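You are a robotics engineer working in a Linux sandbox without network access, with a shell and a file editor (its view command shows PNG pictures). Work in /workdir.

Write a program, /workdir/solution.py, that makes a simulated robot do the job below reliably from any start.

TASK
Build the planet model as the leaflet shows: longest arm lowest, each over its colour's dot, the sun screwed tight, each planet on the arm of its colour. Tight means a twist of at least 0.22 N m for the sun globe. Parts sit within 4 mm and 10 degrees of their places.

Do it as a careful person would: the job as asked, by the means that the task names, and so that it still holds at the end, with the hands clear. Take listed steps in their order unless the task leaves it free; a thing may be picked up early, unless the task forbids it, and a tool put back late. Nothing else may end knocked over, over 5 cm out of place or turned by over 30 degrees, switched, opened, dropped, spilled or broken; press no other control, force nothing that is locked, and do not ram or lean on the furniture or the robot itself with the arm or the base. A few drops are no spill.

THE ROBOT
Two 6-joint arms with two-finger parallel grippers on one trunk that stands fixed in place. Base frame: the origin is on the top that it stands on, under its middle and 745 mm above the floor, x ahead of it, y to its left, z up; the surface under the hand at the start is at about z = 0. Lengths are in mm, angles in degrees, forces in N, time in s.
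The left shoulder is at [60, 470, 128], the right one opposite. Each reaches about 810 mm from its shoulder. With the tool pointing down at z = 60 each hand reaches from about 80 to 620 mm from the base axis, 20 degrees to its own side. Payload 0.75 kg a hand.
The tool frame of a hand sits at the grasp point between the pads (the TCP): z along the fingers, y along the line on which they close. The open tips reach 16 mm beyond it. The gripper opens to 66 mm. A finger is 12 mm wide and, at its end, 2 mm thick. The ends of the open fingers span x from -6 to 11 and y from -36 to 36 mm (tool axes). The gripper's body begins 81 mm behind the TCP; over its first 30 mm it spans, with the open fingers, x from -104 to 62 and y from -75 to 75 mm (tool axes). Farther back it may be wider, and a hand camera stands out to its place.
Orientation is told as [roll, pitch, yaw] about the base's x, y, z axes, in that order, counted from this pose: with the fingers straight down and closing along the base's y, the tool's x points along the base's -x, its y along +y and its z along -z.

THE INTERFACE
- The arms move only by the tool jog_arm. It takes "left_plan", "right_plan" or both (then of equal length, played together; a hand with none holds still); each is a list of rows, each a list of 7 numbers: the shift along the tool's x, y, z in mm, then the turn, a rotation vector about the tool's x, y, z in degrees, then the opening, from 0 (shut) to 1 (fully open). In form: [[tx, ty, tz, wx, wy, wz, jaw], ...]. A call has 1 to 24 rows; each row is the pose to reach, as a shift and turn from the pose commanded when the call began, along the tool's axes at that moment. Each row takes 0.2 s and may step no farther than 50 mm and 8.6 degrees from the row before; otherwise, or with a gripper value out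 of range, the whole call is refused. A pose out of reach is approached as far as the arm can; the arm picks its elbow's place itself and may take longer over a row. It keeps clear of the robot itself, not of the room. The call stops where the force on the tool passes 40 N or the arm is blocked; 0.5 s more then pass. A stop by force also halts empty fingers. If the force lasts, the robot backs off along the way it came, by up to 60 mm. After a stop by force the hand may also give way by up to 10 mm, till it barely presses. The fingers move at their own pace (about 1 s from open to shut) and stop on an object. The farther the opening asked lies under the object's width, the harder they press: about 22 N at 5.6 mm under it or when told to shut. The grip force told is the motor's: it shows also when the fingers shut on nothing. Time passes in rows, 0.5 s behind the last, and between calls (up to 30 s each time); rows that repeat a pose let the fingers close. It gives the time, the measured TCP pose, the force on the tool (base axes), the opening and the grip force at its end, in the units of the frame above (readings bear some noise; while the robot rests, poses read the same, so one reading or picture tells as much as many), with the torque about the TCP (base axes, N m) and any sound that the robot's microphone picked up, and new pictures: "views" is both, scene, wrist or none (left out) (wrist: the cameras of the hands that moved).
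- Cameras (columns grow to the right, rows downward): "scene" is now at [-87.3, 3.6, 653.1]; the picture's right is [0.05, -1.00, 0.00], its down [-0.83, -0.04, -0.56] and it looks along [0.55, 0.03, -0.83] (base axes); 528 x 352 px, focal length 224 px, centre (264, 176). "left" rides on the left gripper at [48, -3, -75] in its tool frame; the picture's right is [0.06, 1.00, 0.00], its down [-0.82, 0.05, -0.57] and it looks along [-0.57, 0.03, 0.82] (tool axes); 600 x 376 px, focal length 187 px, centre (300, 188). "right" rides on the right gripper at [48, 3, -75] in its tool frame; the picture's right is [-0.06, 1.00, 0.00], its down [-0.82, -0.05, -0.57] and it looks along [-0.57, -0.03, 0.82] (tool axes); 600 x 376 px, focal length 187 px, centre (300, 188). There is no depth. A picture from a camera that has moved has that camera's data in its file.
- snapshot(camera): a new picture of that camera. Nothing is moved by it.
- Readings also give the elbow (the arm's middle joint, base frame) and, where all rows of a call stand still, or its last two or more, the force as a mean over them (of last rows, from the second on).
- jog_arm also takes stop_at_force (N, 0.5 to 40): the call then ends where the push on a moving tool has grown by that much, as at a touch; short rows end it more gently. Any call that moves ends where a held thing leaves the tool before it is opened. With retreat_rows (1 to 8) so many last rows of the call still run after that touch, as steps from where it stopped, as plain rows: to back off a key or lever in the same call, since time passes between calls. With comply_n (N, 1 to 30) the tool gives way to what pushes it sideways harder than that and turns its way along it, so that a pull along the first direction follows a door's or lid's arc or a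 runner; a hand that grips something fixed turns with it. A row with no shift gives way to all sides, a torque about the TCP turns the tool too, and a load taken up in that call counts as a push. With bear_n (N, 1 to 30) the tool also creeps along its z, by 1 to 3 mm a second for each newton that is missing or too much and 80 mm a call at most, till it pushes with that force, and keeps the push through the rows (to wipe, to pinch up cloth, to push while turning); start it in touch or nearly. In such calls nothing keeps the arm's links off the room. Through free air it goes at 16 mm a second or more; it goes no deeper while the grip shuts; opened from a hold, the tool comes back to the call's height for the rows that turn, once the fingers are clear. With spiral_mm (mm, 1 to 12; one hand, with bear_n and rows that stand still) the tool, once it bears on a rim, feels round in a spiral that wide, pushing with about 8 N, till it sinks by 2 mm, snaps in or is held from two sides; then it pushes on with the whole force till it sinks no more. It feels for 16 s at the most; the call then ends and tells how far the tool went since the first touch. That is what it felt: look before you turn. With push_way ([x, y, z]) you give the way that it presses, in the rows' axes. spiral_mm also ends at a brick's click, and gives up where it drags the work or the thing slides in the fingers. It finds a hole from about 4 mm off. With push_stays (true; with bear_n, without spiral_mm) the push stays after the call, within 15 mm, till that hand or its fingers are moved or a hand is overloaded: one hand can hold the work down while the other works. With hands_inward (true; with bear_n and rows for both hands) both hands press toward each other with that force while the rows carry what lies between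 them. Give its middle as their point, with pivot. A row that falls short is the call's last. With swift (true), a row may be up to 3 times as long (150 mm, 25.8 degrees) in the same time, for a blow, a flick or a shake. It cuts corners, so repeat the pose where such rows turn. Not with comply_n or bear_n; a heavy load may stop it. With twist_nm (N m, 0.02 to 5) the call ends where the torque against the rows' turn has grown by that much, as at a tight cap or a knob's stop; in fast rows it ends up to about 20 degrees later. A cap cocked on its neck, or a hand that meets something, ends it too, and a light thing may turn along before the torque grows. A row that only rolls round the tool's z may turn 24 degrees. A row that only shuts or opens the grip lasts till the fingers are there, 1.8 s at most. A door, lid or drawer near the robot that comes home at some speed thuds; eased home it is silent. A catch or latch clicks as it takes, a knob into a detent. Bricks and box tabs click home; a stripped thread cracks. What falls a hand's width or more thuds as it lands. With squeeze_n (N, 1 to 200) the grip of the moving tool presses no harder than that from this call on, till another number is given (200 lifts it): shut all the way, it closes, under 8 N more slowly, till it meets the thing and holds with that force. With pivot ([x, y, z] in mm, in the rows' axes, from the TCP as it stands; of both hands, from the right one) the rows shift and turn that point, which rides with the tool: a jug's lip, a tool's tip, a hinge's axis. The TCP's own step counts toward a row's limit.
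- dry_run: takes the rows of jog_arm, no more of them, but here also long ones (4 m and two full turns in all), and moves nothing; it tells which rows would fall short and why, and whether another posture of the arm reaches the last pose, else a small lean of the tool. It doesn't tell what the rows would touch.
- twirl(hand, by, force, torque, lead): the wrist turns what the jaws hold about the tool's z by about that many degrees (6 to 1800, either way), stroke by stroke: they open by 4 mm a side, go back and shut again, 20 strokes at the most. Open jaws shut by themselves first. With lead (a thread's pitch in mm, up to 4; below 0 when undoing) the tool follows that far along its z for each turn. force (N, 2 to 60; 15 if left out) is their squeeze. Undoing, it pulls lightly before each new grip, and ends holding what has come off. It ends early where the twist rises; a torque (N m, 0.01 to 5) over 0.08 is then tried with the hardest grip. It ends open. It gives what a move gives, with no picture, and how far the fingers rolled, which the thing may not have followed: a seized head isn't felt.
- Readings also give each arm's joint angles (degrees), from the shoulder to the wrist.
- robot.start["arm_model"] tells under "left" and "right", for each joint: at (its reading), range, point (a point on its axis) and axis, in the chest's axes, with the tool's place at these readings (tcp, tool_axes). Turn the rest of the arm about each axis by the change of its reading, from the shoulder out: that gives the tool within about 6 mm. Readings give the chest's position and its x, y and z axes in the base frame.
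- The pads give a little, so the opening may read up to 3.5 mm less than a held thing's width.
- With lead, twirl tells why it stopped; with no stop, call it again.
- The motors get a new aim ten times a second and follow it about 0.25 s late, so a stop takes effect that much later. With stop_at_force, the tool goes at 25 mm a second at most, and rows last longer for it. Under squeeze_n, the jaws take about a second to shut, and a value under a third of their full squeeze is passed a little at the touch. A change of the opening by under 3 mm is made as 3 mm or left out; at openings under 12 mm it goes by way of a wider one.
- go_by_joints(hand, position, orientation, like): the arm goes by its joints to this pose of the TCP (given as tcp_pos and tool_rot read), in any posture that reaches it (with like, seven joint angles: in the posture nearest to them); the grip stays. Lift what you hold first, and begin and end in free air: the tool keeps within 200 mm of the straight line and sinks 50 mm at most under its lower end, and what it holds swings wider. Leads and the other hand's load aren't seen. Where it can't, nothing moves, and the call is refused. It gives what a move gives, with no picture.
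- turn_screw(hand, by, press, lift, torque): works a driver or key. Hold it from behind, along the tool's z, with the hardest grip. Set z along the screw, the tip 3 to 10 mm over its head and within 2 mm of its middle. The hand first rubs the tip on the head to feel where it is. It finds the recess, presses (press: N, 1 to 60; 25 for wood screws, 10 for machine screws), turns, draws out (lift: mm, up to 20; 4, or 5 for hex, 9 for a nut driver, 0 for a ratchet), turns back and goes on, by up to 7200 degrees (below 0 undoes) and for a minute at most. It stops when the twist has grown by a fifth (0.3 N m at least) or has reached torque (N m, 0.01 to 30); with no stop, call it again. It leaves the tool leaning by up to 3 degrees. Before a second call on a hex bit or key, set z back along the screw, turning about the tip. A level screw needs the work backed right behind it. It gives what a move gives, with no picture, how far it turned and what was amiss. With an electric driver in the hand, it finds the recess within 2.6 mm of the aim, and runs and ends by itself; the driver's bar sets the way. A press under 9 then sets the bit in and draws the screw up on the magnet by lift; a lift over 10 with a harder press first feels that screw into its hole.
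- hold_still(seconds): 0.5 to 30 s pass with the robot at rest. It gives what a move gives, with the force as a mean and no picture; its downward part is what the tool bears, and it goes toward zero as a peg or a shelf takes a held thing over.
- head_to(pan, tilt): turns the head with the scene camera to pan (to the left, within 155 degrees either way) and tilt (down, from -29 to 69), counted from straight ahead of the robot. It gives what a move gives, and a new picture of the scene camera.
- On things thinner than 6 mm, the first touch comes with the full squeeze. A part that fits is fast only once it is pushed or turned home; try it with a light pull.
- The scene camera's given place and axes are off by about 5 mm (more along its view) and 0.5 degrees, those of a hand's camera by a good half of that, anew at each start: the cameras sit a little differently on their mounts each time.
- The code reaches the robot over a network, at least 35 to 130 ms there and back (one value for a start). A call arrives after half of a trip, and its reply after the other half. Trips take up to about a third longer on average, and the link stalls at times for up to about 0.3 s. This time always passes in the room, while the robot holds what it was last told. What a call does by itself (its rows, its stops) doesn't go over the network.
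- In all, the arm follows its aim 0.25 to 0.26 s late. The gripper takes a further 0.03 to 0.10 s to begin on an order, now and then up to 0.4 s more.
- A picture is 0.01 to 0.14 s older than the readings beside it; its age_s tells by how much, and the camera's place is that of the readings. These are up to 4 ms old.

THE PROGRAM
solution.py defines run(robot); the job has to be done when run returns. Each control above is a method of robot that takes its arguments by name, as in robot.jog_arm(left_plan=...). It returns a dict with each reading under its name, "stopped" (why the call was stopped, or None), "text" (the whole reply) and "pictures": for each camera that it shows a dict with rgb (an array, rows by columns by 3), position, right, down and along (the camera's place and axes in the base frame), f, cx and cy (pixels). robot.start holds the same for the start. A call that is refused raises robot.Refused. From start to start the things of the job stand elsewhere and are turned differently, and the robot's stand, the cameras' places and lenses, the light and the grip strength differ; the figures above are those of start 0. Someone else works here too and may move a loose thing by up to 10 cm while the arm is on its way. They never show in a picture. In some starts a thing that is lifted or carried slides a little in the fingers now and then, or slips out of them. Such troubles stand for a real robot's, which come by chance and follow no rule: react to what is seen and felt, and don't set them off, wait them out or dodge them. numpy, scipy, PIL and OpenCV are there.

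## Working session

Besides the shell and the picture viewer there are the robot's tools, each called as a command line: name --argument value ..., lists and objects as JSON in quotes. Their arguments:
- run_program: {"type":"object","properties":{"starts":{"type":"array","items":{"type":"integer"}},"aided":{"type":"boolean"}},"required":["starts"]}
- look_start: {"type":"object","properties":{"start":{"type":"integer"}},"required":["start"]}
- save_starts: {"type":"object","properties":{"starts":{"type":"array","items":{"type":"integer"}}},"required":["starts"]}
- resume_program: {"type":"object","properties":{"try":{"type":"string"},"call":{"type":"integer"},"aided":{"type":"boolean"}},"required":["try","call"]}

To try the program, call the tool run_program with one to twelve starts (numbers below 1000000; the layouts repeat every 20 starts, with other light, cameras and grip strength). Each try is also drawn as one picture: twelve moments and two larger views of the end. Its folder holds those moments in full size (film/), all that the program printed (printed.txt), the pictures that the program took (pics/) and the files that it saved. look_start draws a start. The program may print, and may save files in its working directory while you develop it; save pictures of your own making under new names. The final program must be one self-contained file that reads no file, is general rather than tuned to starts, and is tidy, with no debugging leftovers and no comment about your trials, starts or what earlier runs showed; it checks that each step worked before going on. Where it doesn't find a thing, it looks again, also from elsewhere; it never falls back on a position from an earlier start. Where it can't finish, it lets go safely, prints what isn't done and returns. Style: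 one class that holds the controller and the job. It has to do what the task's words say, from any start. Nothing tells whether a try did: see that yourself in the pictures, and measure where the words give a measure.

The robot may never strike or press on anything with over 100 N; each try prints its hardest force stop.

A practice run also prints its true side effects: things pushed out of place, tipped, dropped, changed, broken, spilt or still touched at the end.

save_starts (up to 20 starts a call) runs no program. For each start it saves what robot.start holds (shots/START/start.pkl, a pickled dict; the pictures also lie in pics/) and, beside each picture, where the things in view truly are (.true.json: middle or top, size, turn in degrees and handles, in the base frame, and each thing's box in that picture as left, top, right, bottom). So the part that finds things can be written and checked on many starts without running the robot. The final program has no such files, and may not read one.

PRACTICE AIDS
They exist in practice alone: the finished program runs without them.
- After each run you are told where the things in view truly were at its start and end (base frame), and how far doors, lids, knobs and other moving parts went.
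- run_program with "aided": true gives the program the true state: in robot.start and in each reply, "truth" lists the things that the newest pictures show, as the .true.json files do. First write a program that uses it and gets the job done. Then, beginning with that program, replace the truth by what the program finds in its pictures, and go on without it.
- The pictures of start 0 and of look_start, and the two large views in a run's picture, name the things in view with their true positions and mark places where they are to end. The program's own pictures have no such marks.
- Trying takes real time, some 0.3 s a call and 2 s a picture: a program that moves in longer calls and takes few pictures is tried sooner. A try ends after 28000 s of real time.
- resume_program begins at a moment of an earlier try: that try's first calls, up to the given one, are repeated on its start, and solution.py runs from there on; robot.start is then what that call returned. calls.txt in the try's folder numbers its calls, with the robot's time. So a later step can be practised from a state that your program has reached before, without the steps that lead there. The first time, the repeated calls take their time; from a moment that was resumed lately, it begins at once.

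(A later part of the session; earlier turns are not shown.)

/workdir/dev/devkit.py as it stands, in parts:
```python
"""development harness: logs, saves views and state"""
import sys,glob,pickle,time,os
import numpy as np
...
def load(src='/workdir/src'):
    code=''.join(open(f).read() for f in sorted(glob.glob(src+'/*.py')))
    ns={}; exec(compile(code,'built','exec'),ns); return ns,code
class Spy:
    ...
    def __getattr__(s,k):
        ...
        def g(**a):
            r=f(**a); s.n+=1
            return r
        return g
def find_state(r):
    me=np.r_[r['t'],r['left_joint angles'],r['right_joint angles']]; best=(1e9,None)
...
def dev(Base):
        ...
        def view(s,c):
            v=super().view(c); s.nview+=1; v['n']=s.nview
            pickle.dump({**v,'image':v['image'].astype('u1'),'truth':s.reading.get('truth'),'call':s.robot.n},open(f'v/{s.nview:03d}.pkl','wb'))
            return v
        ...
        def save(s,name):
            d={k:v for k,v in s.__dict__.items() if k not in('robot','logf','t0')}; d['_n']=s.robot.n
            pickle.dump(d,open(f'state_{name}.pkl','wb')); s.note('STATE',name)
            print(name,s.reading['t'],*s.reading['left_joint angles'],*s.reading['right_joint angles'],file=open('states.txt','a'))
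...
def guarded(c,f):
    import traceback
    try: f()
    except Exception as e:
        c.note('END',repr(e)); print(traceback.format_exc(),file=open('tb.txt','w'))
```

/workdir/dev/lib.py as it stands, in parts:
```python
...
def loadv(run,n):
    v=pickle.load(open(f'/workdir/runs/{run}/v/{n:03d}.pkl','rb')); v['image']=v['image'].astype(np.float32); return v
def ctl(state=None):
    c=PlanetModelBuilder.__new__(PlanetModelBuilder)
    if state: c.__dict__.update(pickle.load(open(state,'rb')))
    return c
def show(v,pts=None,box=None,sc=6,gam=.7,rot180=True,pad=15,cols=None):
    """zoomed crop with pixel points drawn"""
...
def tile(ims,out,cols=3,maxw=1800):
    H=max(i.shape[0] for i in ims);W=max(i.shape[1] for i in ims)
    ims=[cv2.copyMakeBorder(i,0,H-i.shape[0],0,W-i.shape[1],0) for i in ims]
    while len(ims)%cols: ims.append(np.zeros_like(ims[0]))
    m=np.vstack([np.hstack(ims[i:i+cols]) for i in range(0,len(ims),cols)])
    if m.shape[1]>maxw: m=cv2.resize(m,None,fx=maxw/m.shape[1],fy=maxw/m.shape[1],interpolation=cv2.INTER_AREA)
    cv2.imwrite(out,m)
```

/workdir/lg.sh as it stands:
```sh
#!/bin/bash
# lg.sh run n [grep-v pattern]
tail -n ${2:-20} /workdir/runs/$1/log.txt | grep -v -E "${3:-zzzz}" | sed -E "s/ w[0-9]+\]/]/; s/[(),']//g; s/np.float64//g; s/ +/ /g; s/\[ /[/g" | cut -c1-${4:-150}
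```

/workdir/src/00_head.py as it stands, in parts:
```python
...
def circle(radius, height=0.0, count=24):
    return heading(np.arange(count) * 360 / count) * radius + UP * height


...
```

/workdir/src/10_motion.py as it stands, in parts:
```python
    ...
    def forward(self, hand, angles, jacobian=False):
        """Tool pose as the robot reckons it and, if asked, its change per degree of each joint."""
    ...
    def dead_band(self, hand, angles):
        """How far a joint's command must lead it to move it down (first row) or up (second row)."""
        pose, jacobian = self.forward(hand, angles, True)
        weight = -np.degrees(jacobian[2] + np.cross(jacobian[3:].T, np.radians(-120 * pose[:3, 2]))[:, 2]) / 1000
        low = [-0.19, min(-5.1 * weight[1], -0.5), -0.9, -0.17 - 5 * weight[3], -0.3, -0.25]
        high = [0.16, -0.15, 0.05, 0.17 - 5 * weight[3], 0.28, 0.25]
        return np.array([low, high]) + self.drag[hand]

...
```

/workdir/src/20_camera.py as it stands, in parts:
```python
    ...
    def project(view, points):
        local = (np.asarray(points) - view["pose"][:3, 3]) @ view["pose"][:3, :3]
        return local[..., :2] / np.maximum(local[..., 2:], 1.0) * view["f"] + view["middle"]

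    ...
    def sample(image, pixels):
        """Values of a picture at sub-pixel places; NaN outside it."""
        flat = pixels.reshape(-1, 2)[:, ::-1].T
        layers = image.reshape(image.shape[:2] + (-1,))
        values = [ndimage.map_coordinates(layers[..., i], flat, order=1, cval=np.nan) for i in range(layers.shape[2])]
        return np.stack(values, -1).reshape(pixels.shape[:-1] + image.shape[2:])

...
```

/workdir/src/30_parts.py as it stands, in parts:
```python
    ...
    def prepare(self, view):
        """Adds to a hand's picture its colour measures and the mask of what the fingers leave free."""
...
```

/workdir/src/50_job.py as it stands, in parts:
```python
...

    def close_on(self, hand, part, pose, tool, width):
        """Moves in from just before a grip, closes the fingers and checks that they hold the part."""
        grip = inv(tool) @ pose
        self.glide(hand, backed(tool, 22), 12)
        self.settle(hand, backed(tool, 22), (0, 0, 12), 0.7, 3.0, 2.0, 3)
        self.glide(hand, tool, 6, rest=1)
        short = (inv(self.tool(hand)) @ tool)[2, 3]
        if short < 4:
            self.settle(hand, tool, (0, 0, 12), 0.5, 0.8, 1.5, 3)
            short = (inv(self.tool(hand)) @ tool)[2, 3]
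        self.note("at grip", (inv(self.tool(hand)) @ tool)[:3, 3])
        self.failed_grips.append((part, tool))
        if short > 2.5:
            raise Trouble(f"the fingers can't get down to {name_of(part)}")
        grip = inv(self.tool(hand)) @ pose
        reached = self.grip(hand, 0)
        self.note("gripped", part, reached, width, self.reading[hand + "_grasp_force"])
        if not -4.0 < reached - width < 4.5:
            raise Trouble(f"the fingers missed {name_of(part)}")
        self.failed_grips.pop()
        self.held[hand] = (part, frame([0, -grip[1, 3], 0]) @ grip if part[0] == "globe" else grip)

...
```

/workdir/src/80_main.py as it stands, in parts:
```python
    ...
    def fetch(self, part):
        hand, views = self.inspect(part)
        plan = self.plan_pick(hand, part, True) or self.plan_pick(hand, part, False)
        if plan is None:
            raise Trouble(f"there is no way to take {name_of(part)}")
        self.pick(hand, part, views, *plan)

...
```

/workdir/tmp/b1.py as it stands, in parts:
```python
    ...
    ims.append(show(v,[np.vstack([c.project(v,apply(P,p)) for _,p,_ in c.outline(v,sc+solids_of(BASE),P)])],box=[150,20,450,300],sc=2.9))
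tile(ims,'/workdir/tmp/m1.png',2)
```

```bash
cd /workdir && ./lg.sh 020_start5 400 'sighting|located|peg|held' | head -32; echo; ./lg.sh 020_start1 400 'sighting|located|peg' | sed -n 8,40p
```

```text
[c38 v29 t123] STATE ready
[c40 v30 t128] base 0.96 [258.95 125.97 -0.54] -116.83 0.14
[c42 v31 t131] base 0.94 [258.67 126.72 -0.04] -116.82 0.1
[c45 v31 t136] at grip [-0.06 -0.31 0.09]
[c46 v31 t138] gripped base dark 11.9 12 22.7
[c49 v31 t146] base carried [229.35 7.59 9.71]
[c54 v32 t157] base 0.91 [232.12 4.06 2.38] -77.33 0.73
[c54 v32 t157] STATE 54
[c69 v35 t173] pick arm purple [197.9 435.86 9.18] [197.84 435.93 9.28] [197.94 435.92 9.19] 0.89 0.43
[c76 v35 t183] at grip [0.06 0.18 -0.55]
[c77 v35 t184] gripped arm purple 23.5 24.2 22.9
[c80 v36 t188] STATE 80
[c83 v37 t195] base 0.93 [232.32 3.84 1.11] -77.31 0.32
[c83 v37 t195] aim [-1.99 0.18 137.66] [-0.14 -0.2 0.04]
[c88 v38 t202] base 0.9 [232.45 3.83 1.25] -77.35 0.39
[c88 v38 t202] aim [1.78 -1.04 102.55] [-4.11 -6.94 2.64]
[c94 v38 t211] settled 1.02 [0.93 0.49 109.03]
[c96 v39 t213] base 0.93 [232.44 3.81 1.41] -77.36 0.34
[c96 v39 t213] aim [-1.03 0.13 98.6 ] [1.57 3.55 -0.34]
[c98 v39 t220] down [-0.45 -0.31 -1.81] [1.1 -1.7 4.8]
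[c99 v39 t222] down [-0.56 -0.47 -2.35] [3.5 -20.2 -2.2]
[c100 v39 t223] down [-0.61 -0.24 -2.48] [-0.5 -6.7 10.7]
[c104 v40 t228] mounted arm purple [-1.11 0.37 1.27] [0.43 -0.44 -0.83] 0.52
[c104 v40 t228] STATE 104
[c114 v43 t248] pick arm teal [205.05 551.1 8.23] [204.67 551.01 8.44] [204.77 551.02 8.29] 0.9 0.64
[c120 v43 t259] at grip [1.7 1.17 13.92]
[c120 v43 t259] TROUBLE the fingers cant get down to the teal arm
[c120 v43 t259] STATE 120
[c132 v46 t277] pick arm teal [204.99 551.16 8.4 ] [204.64 551.17 8.63] [204.74 551.13 8.53] 0.96 0.39
[c138 v46 t288] at grip [-0.72 -2.22 13.67]
[c138 v46 t288] TROUBLE the fingers cant get down to the teal arm
[c138 v46 t288] STATE 138

[c59 v32 t164] STATE 59
[c67 v35 t178] pick arm purple [191.85 304.2 8.48] [191.81 304.64 8.75] [191.78 304.52 8.77] 0.92 0.58
[c72 v35 t185] at grip [-0.04 -0.24 0.67]
[c73 v35 t186] gripped arm purple 23.8 24.2 20.0
[c76 v36 t190] held arm purple [-0.53 0.19 20.96] [0.01 -0.01 -1. ] 151.0 0.93 23.8
[c76 v36 t190] STATE 76
[c78 v37 t195] base 0.95 [230.33 2.25 -0.31] -75.76 0.14
[c78 v37 t195] held arm purple [-0.43 0.11 20.87] [0. -0. -1.] 151.08 0.72 23.8
[c78 v37 t195] aim [-0.96 -0.61 142.01] [0.25 -0.24 -0.09]
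[c87 v38 t206] base 0.93 [230.55 2.26 0.04] -75.66 0.11
[c87 v38 t206] held arm purple [-0.56 0.13 21.03] [0. -0. -1.] 150.81 0.66 23.8
[c87 v38 t206] aim [-0.44 -0.67 105.68] [-0.66 1.52 0.08]
[c93 v38 t213] settled 0.33 [0.31 -0.12 109.51]
[c95 v39 t216] base 0.9 [230.74 2.35 0.22] -75.65 0.14
[c95 v39 t216] held arm purple [-0.61 0.13 21.14] [0. -0. -1.] 150.73 0.59 23.8
[c95 v39 t216] aim [0.13 -0.25 94.62] [-0.79 1.22 0.14]
[c97 v39 t223] down [0.46 0.19 0.93] [4.0 -7.9 14.8]
[c98 v39 t224] down [0.46 0.19 0.93] [2.3 -1.6 14.5]
[c102 v40 t229] mounted arm purple [0.23 0.37 0.8 ] [0.06 -0.26 0.02] 0.55
[c102 v40 t229] STATE 102
[c114 v43 t246] pick arm teal [196.74 420.57 8.3 ] [196.76 420.31 8.65] [196.91 420.43 8.46] 0.92 0.7
[c121 v43 t261] at grip [-24.97 -19.4 60.49]
[c121 v43 t261] TROUBLE the fingers cant get down to the teal arm
[c121 v43 t261] STATE 121
[c132 v46 t287] pick arm teal [196.26 420.9 8.94] [196.49 420.96 9.15] [196.51 420.88 8.9 ] 0.92 0.5
[c139 v46 t304] at grip [3.79 -31.92 60.54]
[c139 v46 t304] TROUBLE the fingers cant get down to the teal arm
[c139 v46 t304] STATE 139
[c149 v49 t324] pick arm teal [196.24 420.76 8.82] [196.55 420.44 8.63] [196.63 420.25 8.03] 0.93 1.07
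[c156 v49 t333] at grip [-16.46 22.3 72.21]
[c156 v49 t333] TROUBLE the fingers cant get down to the teal arm
[c156 v49 t333] STATE 156
[c169 v52 t357] pick arm teal [196.42 420.3 8.73] [196.55 420.93 9.42] [196.59 420.9 9.24] 0.9 0.08
```

```bash
cd /workdir && ls runs/020_start1; sed -n '108,122p' runs/020_start1/calls.txt | cut -c1-260; cat > tmp/m2.py <<'E'
import sys; sys.path.insert(0,'/workdir/dev')
from lib import *
def moves(run):
    f=open(f'/workdir/runs/{run}/moves.pkl','rb'); M=[]
    while 1:
        try: M.append(pickle.load(f))
        except EOFError: return M
if __name__=='__main__':
  run=sys.argv[1]; c=ctl(f'/workdir/runs/{run}/state_ready.pkl')
  for m in moves(run):
    if int(sys.argv[2])<=m['n']<=int(sys.argv[3]):
        h=m['hand']; P=c.forward(h,m['cmds'][-1]); Q=c.forward(h,m['q1'])
        print(m['n'],m['by'],len(m['cmds']),P[:3,3].round(0),Q[:3,3].round(0),m['cmds'][-1].round(1),(m['q1']-m['cmds'][-1]).round(1),m['force'])
E
python3 tmp/m2.py 020_start1 108 122;  python3 tmp/m2.py 020_start5 112 121
```

```text
calls.txt
film
film.png
log.txt
moves.pkl
pics
printed.txt
solution.py
state_102.pkl
state_121.pkl
state_139.pkl
state_156.pkl
state_180.pkl
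state_202.pkl
state_221.pkl
state_238.pkl
state_59.pkl
state_76.pkl
state_ready.pkl
states.txt
tb.txt
v
108 237.3 s dry_run
109 237.4 s dry_run
110 240.5 s jog_arm
111 243.3 s jog_arm
112 243.7 s dry_run
113 245.5 s jog_arm
114 245.6 s snapshot
115 247.2 s jog_arm
116 249.4 s jog_arm
117 251.4 s jog_arm
118 253.5 s jog_arm
119 255.5 s jog_arm
120 258.6 s jog_arm
121 261.4 s jog_arm
122 265.4 s jog_arm
111 travel 23 [186. 462. 124.] [182. 462. 121.] [  1.1 -47.  147.2   1.5  77.1 -65.8] [ 0.7 -0.3  0.6 -0.3  0.2  1.1] [-7.3, -1.9, -2.5]
113 travel 13 [200. 419.  72.] [192. 449. 104.] [ 23.3 -34.2 151.5  -2.9  62.3 -10.4] [-13.8  -8.7  -2.3   2.6   9.6 -34.7] [-1.5, 2.5, 5.7]
115 pick 2 [200. 419.  72.] [192. 448. 103.] [ 23.3 -34.2 151.5  -2.9  62.3 -10.4] [-13.5  -8.6  -2.1   2.5   9.3 -34.4] [0.2, 0.4, 5.4]
116 glide 10 [200. 419.  49.] [191. 458.  99.] [ 23.  -30.7 154.7  -2.7  55.5 -10.9] [-18.9 -12.5  -4.2   3.4  15.2 -46.8] [-1.8, 0.7, 5.8]
117 settle 3 [188. 417.  51.] [183. 466. 105.] [ 26.5 -35.7 157.1  -3.5  56.2  -7.8] [-28.7 -10.6  -6.4   6.   17.2 -60.1] [5.4, 1.5, 3.0]
118 settle 3 [183. 413.  51.] [179. 466. 106.] [ 29.8 -38.5 158.4  -3.9  55.7  -5.1] [-34.7 -10.1  -7.    8.2  18.4 -67.2] [5.7, 2.1, 4.4]
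119 settle 3 [182. 406.  52.] [175. 462. 107.] [ 33.4 -40.2 159.3  -5.   54.4  -1.9] [-40.2 -11.1  -6.9  11.3  20.1 -74. ] [4.9, 1.1, 4.4]
121 glide 21 [208. 415.  31.] [201. 456.  86.] [ 23.2 -26.  156.2  -3.   48.2 -10.6] [-19.8 -13.1  -4.9   4.9  17.6 -52.1] [1.6, 0.5, 5.7]
122 glide 15 [203. 456. 168.] [219. 497. 215.] [  3.8 -44.7 137.8   1.2  83.2 -61. ] [-19.7   6.9 -12.4   3.7   9.9 -49. ] [-1.8, -1.0, -6.8]
113 travel 13 [204. 551.  72.] [207. 551.  88.] [-26.9 -31.6 150.2  -2.3  59.    0.6] [ 0.1 -1.2 -2.7  0.3  4.2  2.3] [-1.4, 0.8, 4.9]
115 pick 2 [204. 551.  72.] [207. 551.  87.] [-26.9 -31.6 150.2  -2.3  59.    0.6] [ 0.1 -1.1 -2.7  0.3  4.   2.3] [-1.4, 0.6, 4.8]
116 glide 8 [204. 551.  49.] [207. 551.  65.] [-27.  -28.  153.2  -2.4  52.5   0.6] [ 0.3 -1.6 -2.7  0.1  4.7  2.7] [0.2, -1.1, 5.7]
117 settle 3 [204. 550.  49.] [207. 551.  65.] [-26.7 -28.2 153.2  -2.4  52.6   0.9] [ 0.1 -1.4 -2.8  0.1  4.8  2.8] [2.3, -0.1, 3.5]
118 settle 3 [204. 550.  48.] [206. 551.  64.] [-26.7 -28.1 153.3  -2.4  52.5   0.8] [ 0.2 -1.5 -2.6  0.   4.5  3.1] [0.5, -0.4, 4.4]
119 settle 3 [204. 550.  48.] [207. 550.  64.] [-26.8 -28.  153.4  -2.4  52.4   0.8] [ 0.5 -1.6 -2.7  0.   4.7  3.3] [0.6, 0.7, 3.8]
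120 glide 12 [204. 549.  25.] [207. 549.  41.] [-27.  -23.5 155.9  -2.   45.4   0.3] [ 0.6 -2.5 -2.3 -0.2  4.9  3.5] [-0.9, 0.4, 5.1]
121 glide 20 [208. 553. 168.] [209. 554. 177.] [-26.6 -38.8 134.9  -2.4  80.4   4. ] [ 0.4  1.5 -2.6 -0.2  2.8  2.7] [2.9, 1.0, -5.8]
```

```bash
cd /workdir && python3 - <<'E'
s=open('dev/devkit.py').read()
s=s.replace("r=f(**a); s.n+=1\n","""r=f(**a); s.n+=1
            print(s.n,k,' / '.join(l for l in r['text'].split('\\n') if not re.match(r'(t|left_[\\w ]+|right_[\\w ]+|chest \\w+|head pan, tilt):',l)),file=open('texts.txt','a'))
""").replace("import sys,glob,","import re,sys,glob,")
open('dev/devkit.py','w').write(s)
E
cp solution.py tmp/sol_main.py; cat > solution.py <<'E'
import sys; sys.path.insert(0,'/workdir/dev')
import devkit; ns,_=devkit.load(); globals().update(ns)
def run(robot):
    c=devkit.dev(PlanetModelBuilder)(robot)
    def job():
        c.fetch(('arm','teal'))
    devkit.guarded(c,job)
E
```

```text
(no output)
```

resume_program --try "020_start5" --call 104 --aided true

```text
start 5: the program ran to its end; ended at 259 s after 16 calls; force stops 0; side effects: none; picture: runs/021_start5/film.png
truly, at the start (base frame, mm): planet model base middle [266.0, 121.0, 60.0], turned -116.0 degrees; purple planet arm middle [277.0, 426.0, 55.0], turned -2.0 degrees; neptune globe middle [440.0, -215.0, 29.0], turned 180.0 degrees; teal planet arm middle [274.0, 542.0, 50.0], turned -2.0 degrees; uranus globe middle [146.0, -215.0, 20.0], turned -24.0 degrees; yellow planet arm middle [258.0, 369.0, 44.0], turned -2.0 degrees; saturn globe middle [340.0, -215.0, 33.0], turned 180.0 degrees; orange planet arm middle [255.0, 485.0, 39.0], turned -2.0 degrees; jupiter globe middle [428.0, -86.0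, 26.0], turned -2.0 degrees; red planet arm middle [421.0, 478.0, 33.0], turned 178.0 degrees; mars globe middle [144.0, -293.0, 15.0], turned -41.0 degrees; blue planet arm middle [395.0, 361.0, 28.0], turned -19.0 degrees; earth globe middle [340.0, -295.0, 27.0], turned 180.0 degrees; white planet arm middle [437.0, 535.0, 22.0], turned 178.0 degrees; venus globe middle [215.0, -314.0, 25.0], turned -129.0 degrees; grey planet arm middle [438.0, 419.0, 17.0], turned 178.0 degrees
truly, at the end (base frame, mm): planet model base middle [240.0, 0.0, 62.0], turned -77.0 degrees; purple planet arm middle [257.0, -72.0, 70.0], turned -77.0 degrees; neptune globe middle [441.0, -217.0, 29.0], turned -179.0 degrees; teal planet arm middle [274.0, 542.0, 50.0], turned -2.0 degrees; uranus globe middle [146.0, -215.0, 20.0], turned -24.0 degrees; yellow planet arm middle [258.0, 369.0, 44.0], turned -2.0 degrees; saturn globe middle [341.0, -219.0, 33.0], turned -179.0 degrees; orange planet arm middle [255.0, 485.0, 39.0], turned -2.0 degrees; jupiter globe middle [428.0, -86.0, 26.0], turned -2.0 degrees; red planet arm middle [421.0, 478.0, 33.0], turned 178.0 degrees; mars globe middle [144.0, -293.0, 15.0], turned -41.0 degrees; blue planet arm middle [395.0, 361.0, 28.0], turned -19.0 degrees; earth globe middle [342.0, -298.0, 27.0], turned -179.0 degrees; white planet arm middle [437.0, 535.0, 22.0], turned 178.0 degrees; venus globe middle [217.0, -319.0, 25.0], turned -128.0 degrees; grey planet arm middle [438.0, 419.0, 17.0], turned 178.0 degrees
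resumed (np.float64(0.09999999999999432), '/workdir/runs/020_start5/state_104.pkl')
```

```bash
cd /workdir && cut -c1-520 runs/021_start5/texts.txt; python3 tmp/m2.py 020_start5 105 113
```

```text
105 jog_arm left joints allow a turn about the tool's z of: [140.0, -200.0]
106 dry_run left hand would fall short: row 1, 2 (row 1: joint 6 at its end (1 is at the shoulder); short by 182.0 mm and 58.0 degrees; no clear posture reaches the last pose from here; it does with the tool turned by [-15.0, 26.0, 2.0] degrees about the base axes)
107 jog_arm left joints allow a turn about the tool's z of: [180.0, -160.0]
108 jog_arm left hand out of reach, approached as far as the arm can: row 17 (row 17: the arm would meet the robot's body; short by 6.0 mm and 0.0 degrees) / left joints allow a turn about the tool's z of: [100.0, 0.0]
109 dry_run every row is in reach
110 jog_arm left joints allow a turn about the tool's z of: [170.0, -180.0]
111 jog_arm left joints allow a turn about the tool's z of: [0.0, -110.0]
112 dry_run every row is in reach
113 jog_arm left joints allow a turn about the tool's z of: [180.0, -170.0]
114 snapshot taken
115 jog_arm left joints allow a turn about the tool's z of: [180.0, -170.0]
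116 jog_arm left joints allow a turn about the tool's z of: [180.0, -170.0]
117 jog_arm left joints allow a turn about the tool's z of: [180.0, -170.0]
118 jog_arm left joints allow a turn about the tool's z of: [170.0, -170.0]
119 jog_arm left joints allow a turn about the tool's z of: [170.0, -170.0]
120 jog_arm left joints allow a turn about the tool's z of: [40.0, -30.0]
105 inspect 2 [234. -25.  77.] [236. -24.  68.] [ 75.1  48.5  44.1 -12.1  99.1 -33.6] [-0.2  0.9  0.   0.1 -0.   0. ] [2.3, -6.1, 3.6]
108 travel 40 [195. 523.  90.] [196. 523. 107.] [-13.6 -40.4 151.4  -6.3  65.4  63.1] [ 0.4 -1.4 -2.8 -0.1  4.2  0.3] [-1.3, -0.4, 4.8]
111 travel 23 [174. 564.  89.] [176. 563. 105.] [-41.5 -39.8 151.    1.5  64.8 -57.9] [ 1.6 -1.3 -2.6 -0.6  3.7  4.5] [0.7, -2.2, 4.6]
113 travel 13 [204. 551.  72.] [207. 551.  88.] [-26.9 -31.6 150.2  -2.3  59.    0.6] [ 0.1 -1.2 -2.7  0.3  4.2  2.3] [-1.4, 0.8, 4.9]
```

```bash
cd /workdir && cat > tmp/m3.py <<'E'
import sys; sys.path.insert(0,'/workdir/tmp')
from m2 import *
rows=[]
for ri,run in enumerate(sys.argv[1:]):
    c=ctl(f'/workdir/runs/{run}/state_ready.pkl'); c.drag={h:np.zeros((2,6)) for h in SHOULDER}
    for m in moves(run):
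        h=m['hand']
        if m['by'] not in('travel','settle','sink') and not(m['by']=='glide' and m['up']=='close_on'): continue
        lead=m['cmds'][-1]-m['q1']; d=m['q1']-m['q0']; cm=m['cmds']
        if abs(lead).max()>3.2: continue
        pose,J=c.forward(h,m['q1'],True); w=-np.degrees(J[2]+np.cross(J[3:].T,np.radians(-120*pose[:3,2]))[:,2])/1000
        db=c.dead_band(h,m['q1'])
        last=cm[-1]-(cm[max(len(cm)-5,0)] if len(cm)>4 else m['c0'])
        for j in range(6):
            if abs(d[j])>.1 and abs(last[j])>.1 and (m['by']!='travel' and np.sign(d[j])==np.sign(last[j]) or m['by']=='travel' and abs(last[j])>.8):
                side=int(last[j]>0); rows.append((ri,h=='left',j,side,['travel','settle','sink','glide'].index(m['by']),lead[j],db[side,j],w[j],w[1],w[2],m['q1'][j],m['held'] is not None,abs(d[j]),m['n']))
R=np.array(rows,float); np.save('/workdir/tmp/R.npy',R)
import matplotlib
E
sed -i '$d' tmp/m3.py; python3 tmp/m3.py 020_start0 020_start6 020_start15 019_start6 019_start15 && cat > tmp/m4.py <<'E'
import numpy as np,cv2
R=np.load('/workdir/tmp/R.npy'); im=np.full((800,1500,3),255,'u1'); col=[(200,200,200),(0,0,255),(255,0,0),(0,160,0)]
for j in range(6):
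    x0,y0=(j%3)*500,(j//3)*400; S=R[(R[:,2]==j)]; X=S[:,7] if j in(1,2,3,4) else S[:,10]
    lo,hi=X.min(),X.max()
    for v in np.arange(-3,1.1,.5): y=int(y0+380-(v+3)*90); cv2.line(im,(x0+30,y),(x0+490,y),(230,230,230)); cv2.putText(im,f'{v}',(x0,y),0,.35,(0,0,0))
    cv2.putText(im,f'j{j} {lo:.2f}..{hi:.2f}',(x0+200,y0+395),0,.5,(0,0,0))
    for r,x in sorted(zip(S.tolist(),X),key=lambda a:a[0][4]):
        p=(int(x0+35+(x-lo)/(hi-lo)*450),int(y0+380-(r[5]+3)*90)); cv2.circle(im,p,2,col[int(r[4])],-1 if r[3] else 1); im[int(y0+380-(r[6]+3)*90),p[0]]=0
cv2.imwrite('/workdir/tmp/m1.png',im)
E
python3 tmp/m4.py
```

```text
(no output)
```

View /workdir/tmp/m1.png

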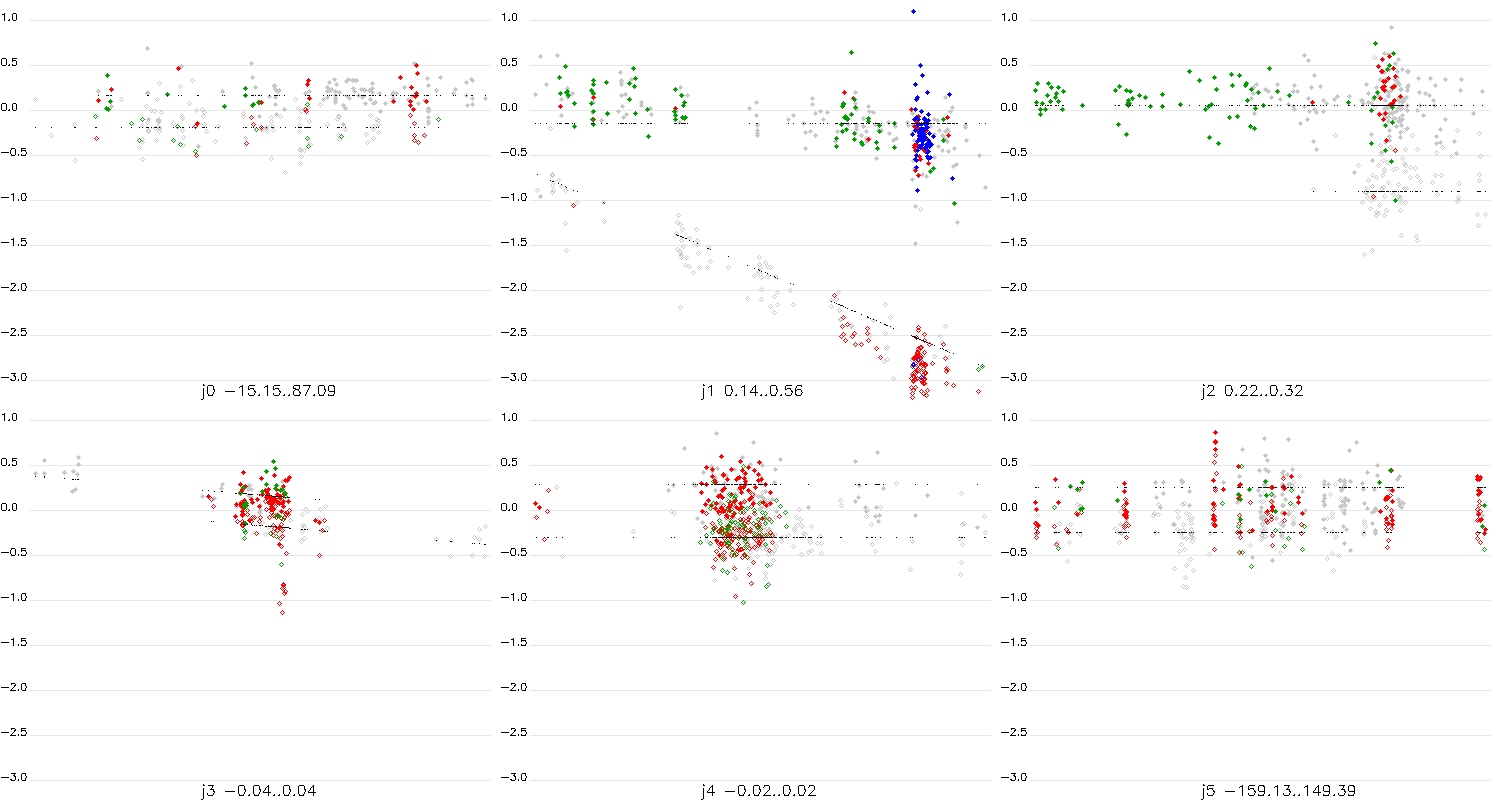

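```bash
cd /workdir && cat > tmp/m5.py <<'E'
import numpy as np,cv2
R=np.load('/workdir/tmp/R.npy'); im=np.full((900,1600,3),255,'u1'); col=[(170,170,170),(0,0,255),(255,0,0),(0,160,0)]
for k,ri in enumerate((0,2)):
  for j in range(6):
    x0,y0=k*800,j*150+75; S=R[(R[:,2]==j)&(R[:,0]==ri)&(R[:,1]==1)]
    for v in (-.5,0,.5): y=int(y0-v*80); cv2.line(im,(x0+30,y),(x0+790,y),(215,215,215)); cv2.putText(im,f'{v}',(x0,y),0,.35,(0,0,0))
    for r in S: cv2.circle(im,(int(x0+35+r[13]*1.65),int(y0-(r[5]-r[6])*80)),3,col[int(r[4])],-1 if r[3] else 1)
cv2.imwrite('/workdir/tmp/m1.png',im)
E
python3 tmp/m5.py
```

```text
(no output)
```

View /workdir/tmp/m1.png

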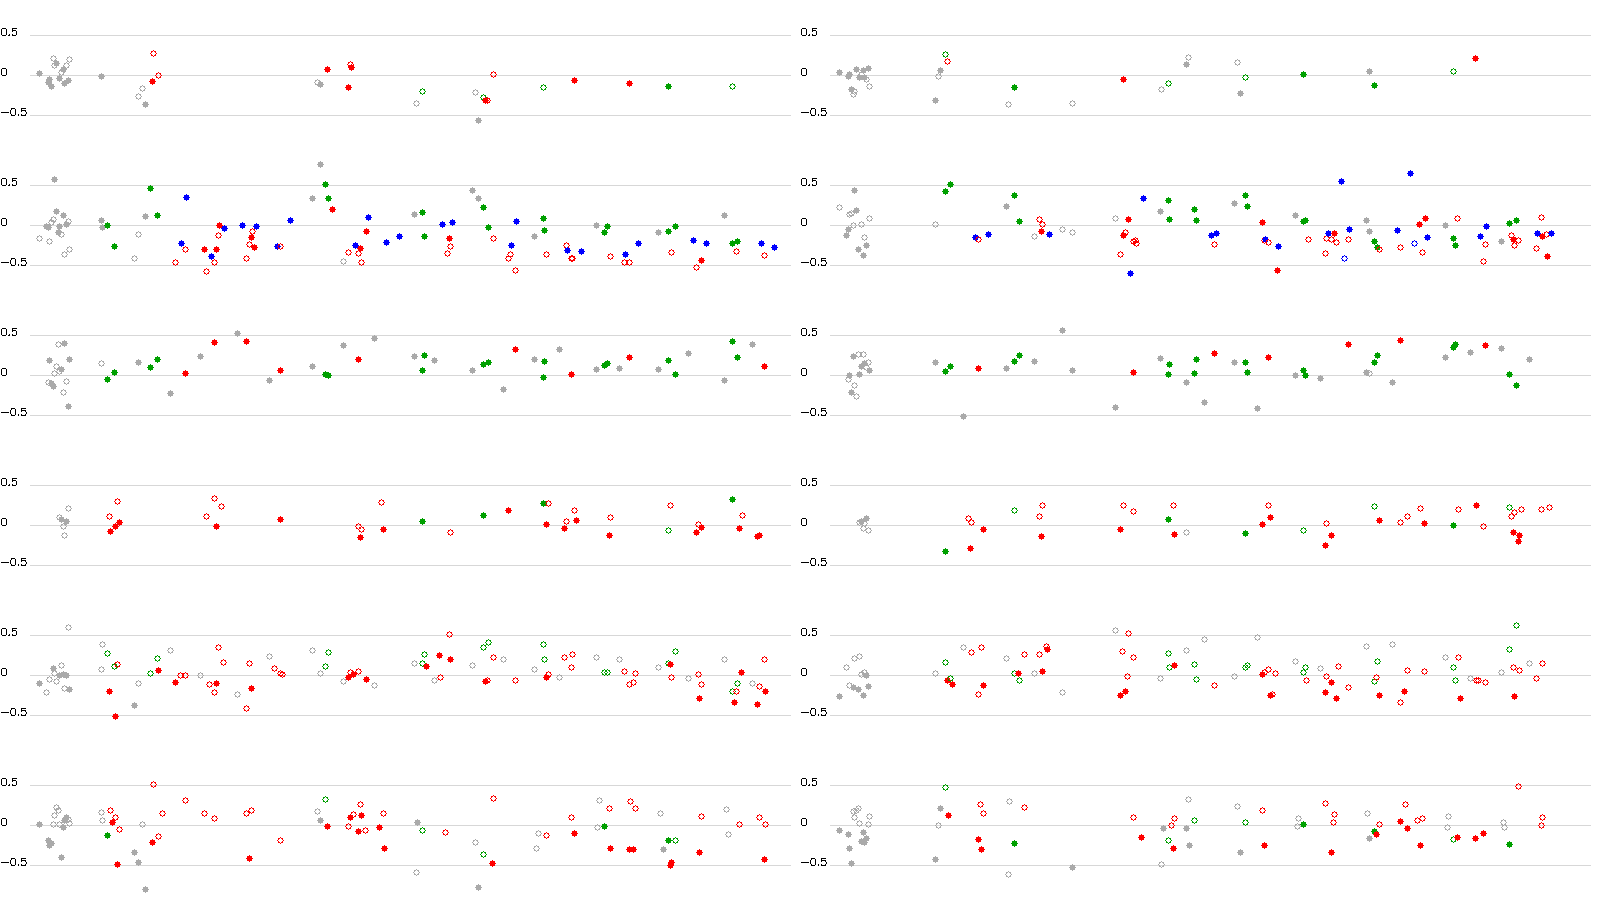

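```bash
cd /workdir && g(){ grep -E "^\[c($2) " runs/$1/log.txt | grep -vE "located|peg|STATE" | sed -E "s/ w[0-9]+\]/]/; s/[(),']//g; s/np.float64//g; s/ +/ /g; s/\[ /[/g" | cut -c1-${3:-130}; }; g 020_start0 '8[0-9]|9[0-7]'; echo; g 020_start15 '1[23][0-9]' 330; echo; g 020_start6 '7[0-9]|1[23][0-9]|2[012][0-9]|230' 200; cat > g.sh <<'E'
#!/bin/bash
# g.sh run from to [exclude] [width]
awk -v a=$2 -v b=$3 '{c=substr($1,3)+0; if(c>=a&&c<=b) print}' /workdir/runs/$1/log.txt | grep -vE "located|STATE|${4:-zzzz}" | sed -E "s/ t[0-9]+ w[0-9]+\]/]/; s/[(),']//g; s/np.float64//g; s/ +/ /g; s/\[ /[/g; s/ \]/]/g" | cut -c1-${5:-140}
E
chmod +x g.sh
```

```text
[c81 v36 t185] held arm purple [-0.25 0.03 19.74] [0.01 -0. -1. ] 150.45 0.89 23.6
[c83 v37 t190] base 0.96 [227.08 1.93 -0.3 ] -74.29 0.05
[c83 v37 t190] held arm purple [-0.5 0. 20.13] [0.02 -0. -1. ] 150.55 0.71 23.6
[c83 v37 t190] aim [-0.26 1.18 131.07] [-0.18 -0.06 -0.17]
[c90 v38 t197] base 0.95 [227.08 2. -0.45] -74.25 0.1
[c90 v38 t197] held arm purple [-0.62 -0.03 20.13] [0.02 0. -1. ] 150.28 0.68 23.6
[c90 v38 t197] aim [0.36 0.08 105.06] [-0.1 1.74 0.54]
[c91 v38 t199] settled 0.24 [-0.1 0.21 109.88]
[c93 v39 t202] base 0.93 [227.23 1.72 -0.32] -74.31 0.08
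[c93 v39 t202] held arm purple [-0.4 -0.03 19.9 ] [0.01 0. -1. ] 150.55 0.58 23.6
[c93 v39 t202] aim [0.13 0.21 95.06] [0.16 1.39 -0.49]
[c95 v39 t209] down [0.55 -0.05 3.97] [0.2 -3.7 18.0]
[c96 v39 t211] down [0.58 -0.06 3.98] [3.2 -1.1 19.9]
[c97 v39 t213] down [0.69 0.01 3.57] [1.9 -2.6 22.4]
[c97 v39 t213] TROUBLE the purple arm sticks on the post

[c122 v45 t262] base 0.93 [245.32 -2.29 -0.03] -76.14 0.08
[c122 v45 t262] held arm teal [-1.26 -0.01 19.32] [-0.01 -0. -1. ] -150.02 0.37 23.5
[c122 v45 t262] aim [-0.07 -1.23 134.54] [-0.21 0.44 0.41]
[c131 v46 t273] base 0.87 [245.29 -2.77 0.39] -76.11 0.09
[c131 v46 t273] held arm teal [-1.32 -0.07 17.78] [-0.46 -0. -0.89] -147.0 0.59 23.5
[c131 v46 t273] aim [-1.35 -0.67 106.84] [-12.92 21.38 -0.12]
[c135 v46 t279] TROUBLE the left hand was stopped: stopped in row 1 left hand: the force on the tool passed its limit at 40 N the readings are from after the stop; the commanded pose is now the measured one
[c137 v47 t282] held arm teal [0.25 -0.09 18.92] [-0.2 0. -0.98] -149.57 0.85 23.5
[c139 v48 t285] base 0.89 [236.46 24.03 0.41] -80.75 0.13
[c139 v48 t285] held arm teal [0.66 -0.09 18.33] [-0.22 0. -0.98] -149.85 0.86 23.5
[c139 v48 t285] aim [28.28 3.84 137.56] [-0.63 0.88 4.74]
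[c139 v48 t285] TROUBLE the base has been moved

[c70 v35 t173] at grip [0.37 0.37 -0.26]
[c71 v35 t175] gripped arm purple 23.4 24.2 32.9
[c74 v36 t178] held arm purple [-0.57 0.02 18.88] [0.01 0. -1. ] 150.48 0.91 23.4
[c77 v37 t184] base 0.92 [183.09 74.38 -0.7 ] -73.9 0.15
[c77 v37 t184] held arm purple [-0.66 -0.04 18.98] [0.01 0. -1. ] 150.43 0.92 23.4
[c77 v37 t184] aim [77.71 21.92 148.26] [0.07 -1.59 0.46]
[c77 v37 t184] TROUBLE the base has been moved
[c79 v38 t187] held arm purple [-0.72 -0.03 19.09] [0.01 0.01 -1. ] 150.57 0.92 23.4
[c125 v40 t203] base 0.95 [185.11 63.99 1.22] -71.93 0.3
[c131 v40 t211] at grip [-0.99 0.36 -4.16]
[c132 v40 t212] gripped base dark 11.7 12 32.8
[c135 v40 t216] TROUBLE the right hand was stopped: stopped in row 6 right hand: the force on the tool passed its limit at 40 N the readings are from after the stop; the commanded pose is now the meas
[c136 v41 t216] held arm purple [-0.49 -0.07 18.65] [0.01 0.01 -1. ] 150.51 0.91 23.4
[c204 v45 t268] base 0.92 [209.95 9.88 -0.51] -76.07 0.01
[c204 v45 t268] held arm purple [-0.6 -0.07 19.05] [0. 0.01 -1. ] 150.63 0.75 23.4
[c204 v45 t268] aim [9.66 2.63 134.77] [-0.29 0.94 1.48]
[c204 v45 t268] TROUBLE the base has been moved
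[c206 v46 t270] held arm purple [-0.44 -0.1 18.85] [-0.01 0.01 -1. ] 150.8 0.8 23.4
[c209 v47 t273] base 0.96 [209.94 9.61 -0.83] -76.09 0.08
[c209 v47 t273] held arm purple [-0.4 -0.09 18.85] [-0.01 0.01 -1. ] 150.75 0.72 23.4
[c209 v47 t273] aim [0.16 1.47 123.48] [-0.6 1.42 -0.36]
[c218 v48 t282] base 0.95 [209.99 9.64 -0.67] -76.12 0.13
[c218 v48 t282] held arm purple [-0.63 -0.08 19.13] [-0. 0.01 -1. ] 150.49 0.65 23.4
[c218 v48 t282] aim [-0.58 -2.43 105.15] [-0.9 2.08 0.29]
[c224 v48 t289] settled 0.73 [-0.05 -0.73 108.86]
[c226 v49 t291] base 0.91 [210.18 10.08 -0.52] -75.96 0.05
[c226 v49 t291] held arm purple [-0.72 -0.1 19.23] [0. 0.01 -1. ] 150.34 0.56 23.4
[c226 v49 t291] aim [0.54 -0.56 92.86] [-0.51 1.1 0.02]
[c228 v49 t298] down [0.75 -0.32 3.46] [0.4 4.1 18.5]
[c229 v49 t300] down [0.9 -0.17 3.09] [3.2 -0.1 20.2]
[c230 v49 t302] down [0.9 -0.17 3.09] [-0.4 7.9 22.9]
[c230 v49 t302] TROUBLE the purple arm sticks on the post
```

```bash
cd /workdir && python3 tmp/m2.py 020_start6 126 137; cat tmp/v1.py; cat > tmp/v2.py <<'E'
import sys; sys.path.insert(0,'/workdir/dev')
from lib import *
# v2.py run:view[:x0,y0,x1,y1[:scale]] ...
ims=[]
for a in sys.argv[1:]:
    w=a.split(':'); v=loadv(w[0],int(w[1])); box=list(map(int,w[2].split(','))) if len(w)>2 and w[2] else [0,0,*v['image'].shape[1::-1]]
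    ims.append(show(v,[],box=box,sc=float(w[3]) if len(w)>3 else 600/(box[2]-box[0])))
tile(ims,'/workdir/tmp/m1.png',min(3,len(ims)))
E
python3 tmp/v2.py 020_start15:44:200,90,400,290 020_start15:45:200,90,400,290 020_start15:46:200,90,400,290
```

```text
126 carry_base 2 [200.  72. 139.] [200.  72. 133.] [ 76.7  48.9  30.   -3.4 101.    0. ] [ 0.   0.7 -0.1  0.1  0.2  0. ] [1.0, 6.7, 4.7]
127 glide 6 [199.  70. 137.] [199.  69. 110.] [76.7 44.5 38.5 -3.2 95.2  0.4] [ 0.   2.9 -0.  -0.1  0.2 -0.3] [5.4, 23.6, 3.1]
128 glide 7 [199.  70. 115.] [198.  68.  86.] [76.7 44.3 43.3 -3.2 90.7  0.3] [ 0.   2.5  1.  -0.1 -0.5  0.3] [5.8, 23.8, 1.6]
129 settle 1 [199.  71. 117.] [198.  68.  89.] [76.7 44.3 43.  -3.2 90.7 -0.1] [0.  2.6 0.4 0.  0.2 0.1] [-1.1, -4.3, -4.7]
130 settle 3 [200.  71.  92.] [199.  70.  89.] [76.7 46.8 43.  -3.5 90.5  0.4] [ 0.1  0.1  0.4  0.1 -0.2  0. ] [0.7, 2.7, 4.5]
131 settle 1 [200.  69.  91.] [199.  67.  84.] [76.7 46.9 43.  -3.5 91.  -0. ] [0.  0.7 0.1 0.1 0.3 0. ] [-5.1, -20.8, -3.0]
132 close_on 2 [200.  69.  91.] [199.  67.  84.] [76.7 46.9 43.  -3.5 91.  -0. ] [ 0.   0.7  0.1 -0.   0.3  0.1] [1.1, 1.2, 2.6]
133 carry_base 5 [197.  72. 117.] [198.  67.  88.] [77.  47.3 37.3 -3.5 95.7  0.4] [-0.2  2.2  1.3 -0.  -0.3 -0.4] [-5.4, -24.7, -16.4]
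137 recover 2 [200.  66. 101.] [200.  64.  84.] [76.6 46.9 41.  -3.6 93.6  0.1] [ 0.   1.8 -0.1 -0.   0.5 -0. ] [0.6, 2.4, 0.2]
import sys; sys.path.insert(0,'/workdir/tmp')
from p1 import *
run,state=sys.argv[1:3]; c=ctl(f'/workdir/runs/{run}/state_{state}.pkl'); c.note=print; ims=[]
for n in map(int,sys.argv[3:]):
    v=loadv(run,n); h=v['camera']; c.reading[h+'_gripper_width']=v['width']; c.see_held(h,v); part,g=c.held[h]
    pts=draw(c,v,part,v['tool']@g)
    x,y=c.project(v,apply(v["tool"]@g,[0,0,5])).astype(int); ims.append(show(v,[pts],box=[x-40,y-40,x+40,y+45],sc=7))
tile(ims,'/workdir/tmp/m1.png',len(ims))
for n in map(int,sys.argv[3:]):
    v=loadv(run,n); c.note=lambda *a:0; c.see_held(h,v); P=v['tool']@c.held[h][1]
    for m,p,nn in c.outline(v,solids_of(part),P):
        off,sure,sh=c.find_edges(v,m,c.project(v,apply(P,p)),nn,1.5); k=sure>.4
        if k.sum(): print(n,m,k.sum(),np.mean(off[k]).round(2),np.std(off[k]).round(2))
```

View /workdir/tmp/m1.png

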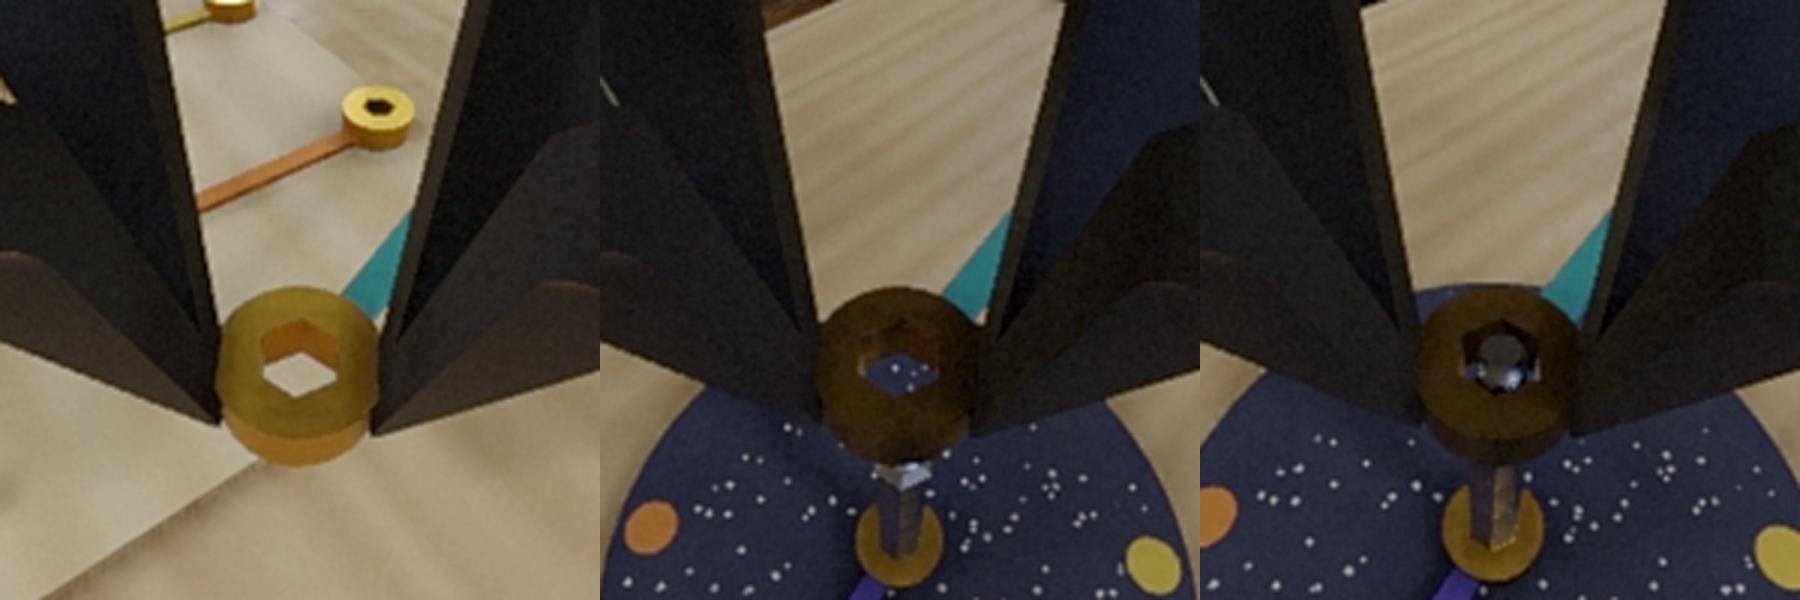

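```bash
cd /workdir && cat > tmp/r1.py <<'E'
import sys; sys.path.insert(0,'/workdir/tmp')
from p1 import *
ims=[]
for s in (5,0):
    c,D=load(s); V=D['right']['survey']; g=np.mgrid[560:100:-1,20:-460:-1]; P=np.stack([g[0],g[1],0*g[0]+8],-1).astype(float); L=[]
    for v in V: c.prepare(v); px=c.project(v,P); x=c.sample(v['image'],px); x[~(c.sample(v['free'],px)>.9)]=np.nan; L.append(x)
    im=np.nan_to_num(np.nanmedian(L,0)); im=np.clip((im-60)*2.2,0,255).astype('u1')[...,::-1].copy(); im=cv2.resize(im,None,fx=1.7,fy=1.7)
    for x in range(100,560,50): cv2.putText(im,str(x),(0,int((560-x)*1.7)),0,.4,(0,0,255))
    for y in range(-450,20,50): cv2.putText(im,'|'+str(y),(int((20-y)*1.7),12),0,.4,(0,0,255))
    ims.append(im)
tile(ims,'/workdir/tmp/m1.png',2)
E
python3 tmp/r1.py 2>/dev/null
```

```text
(no output)
```

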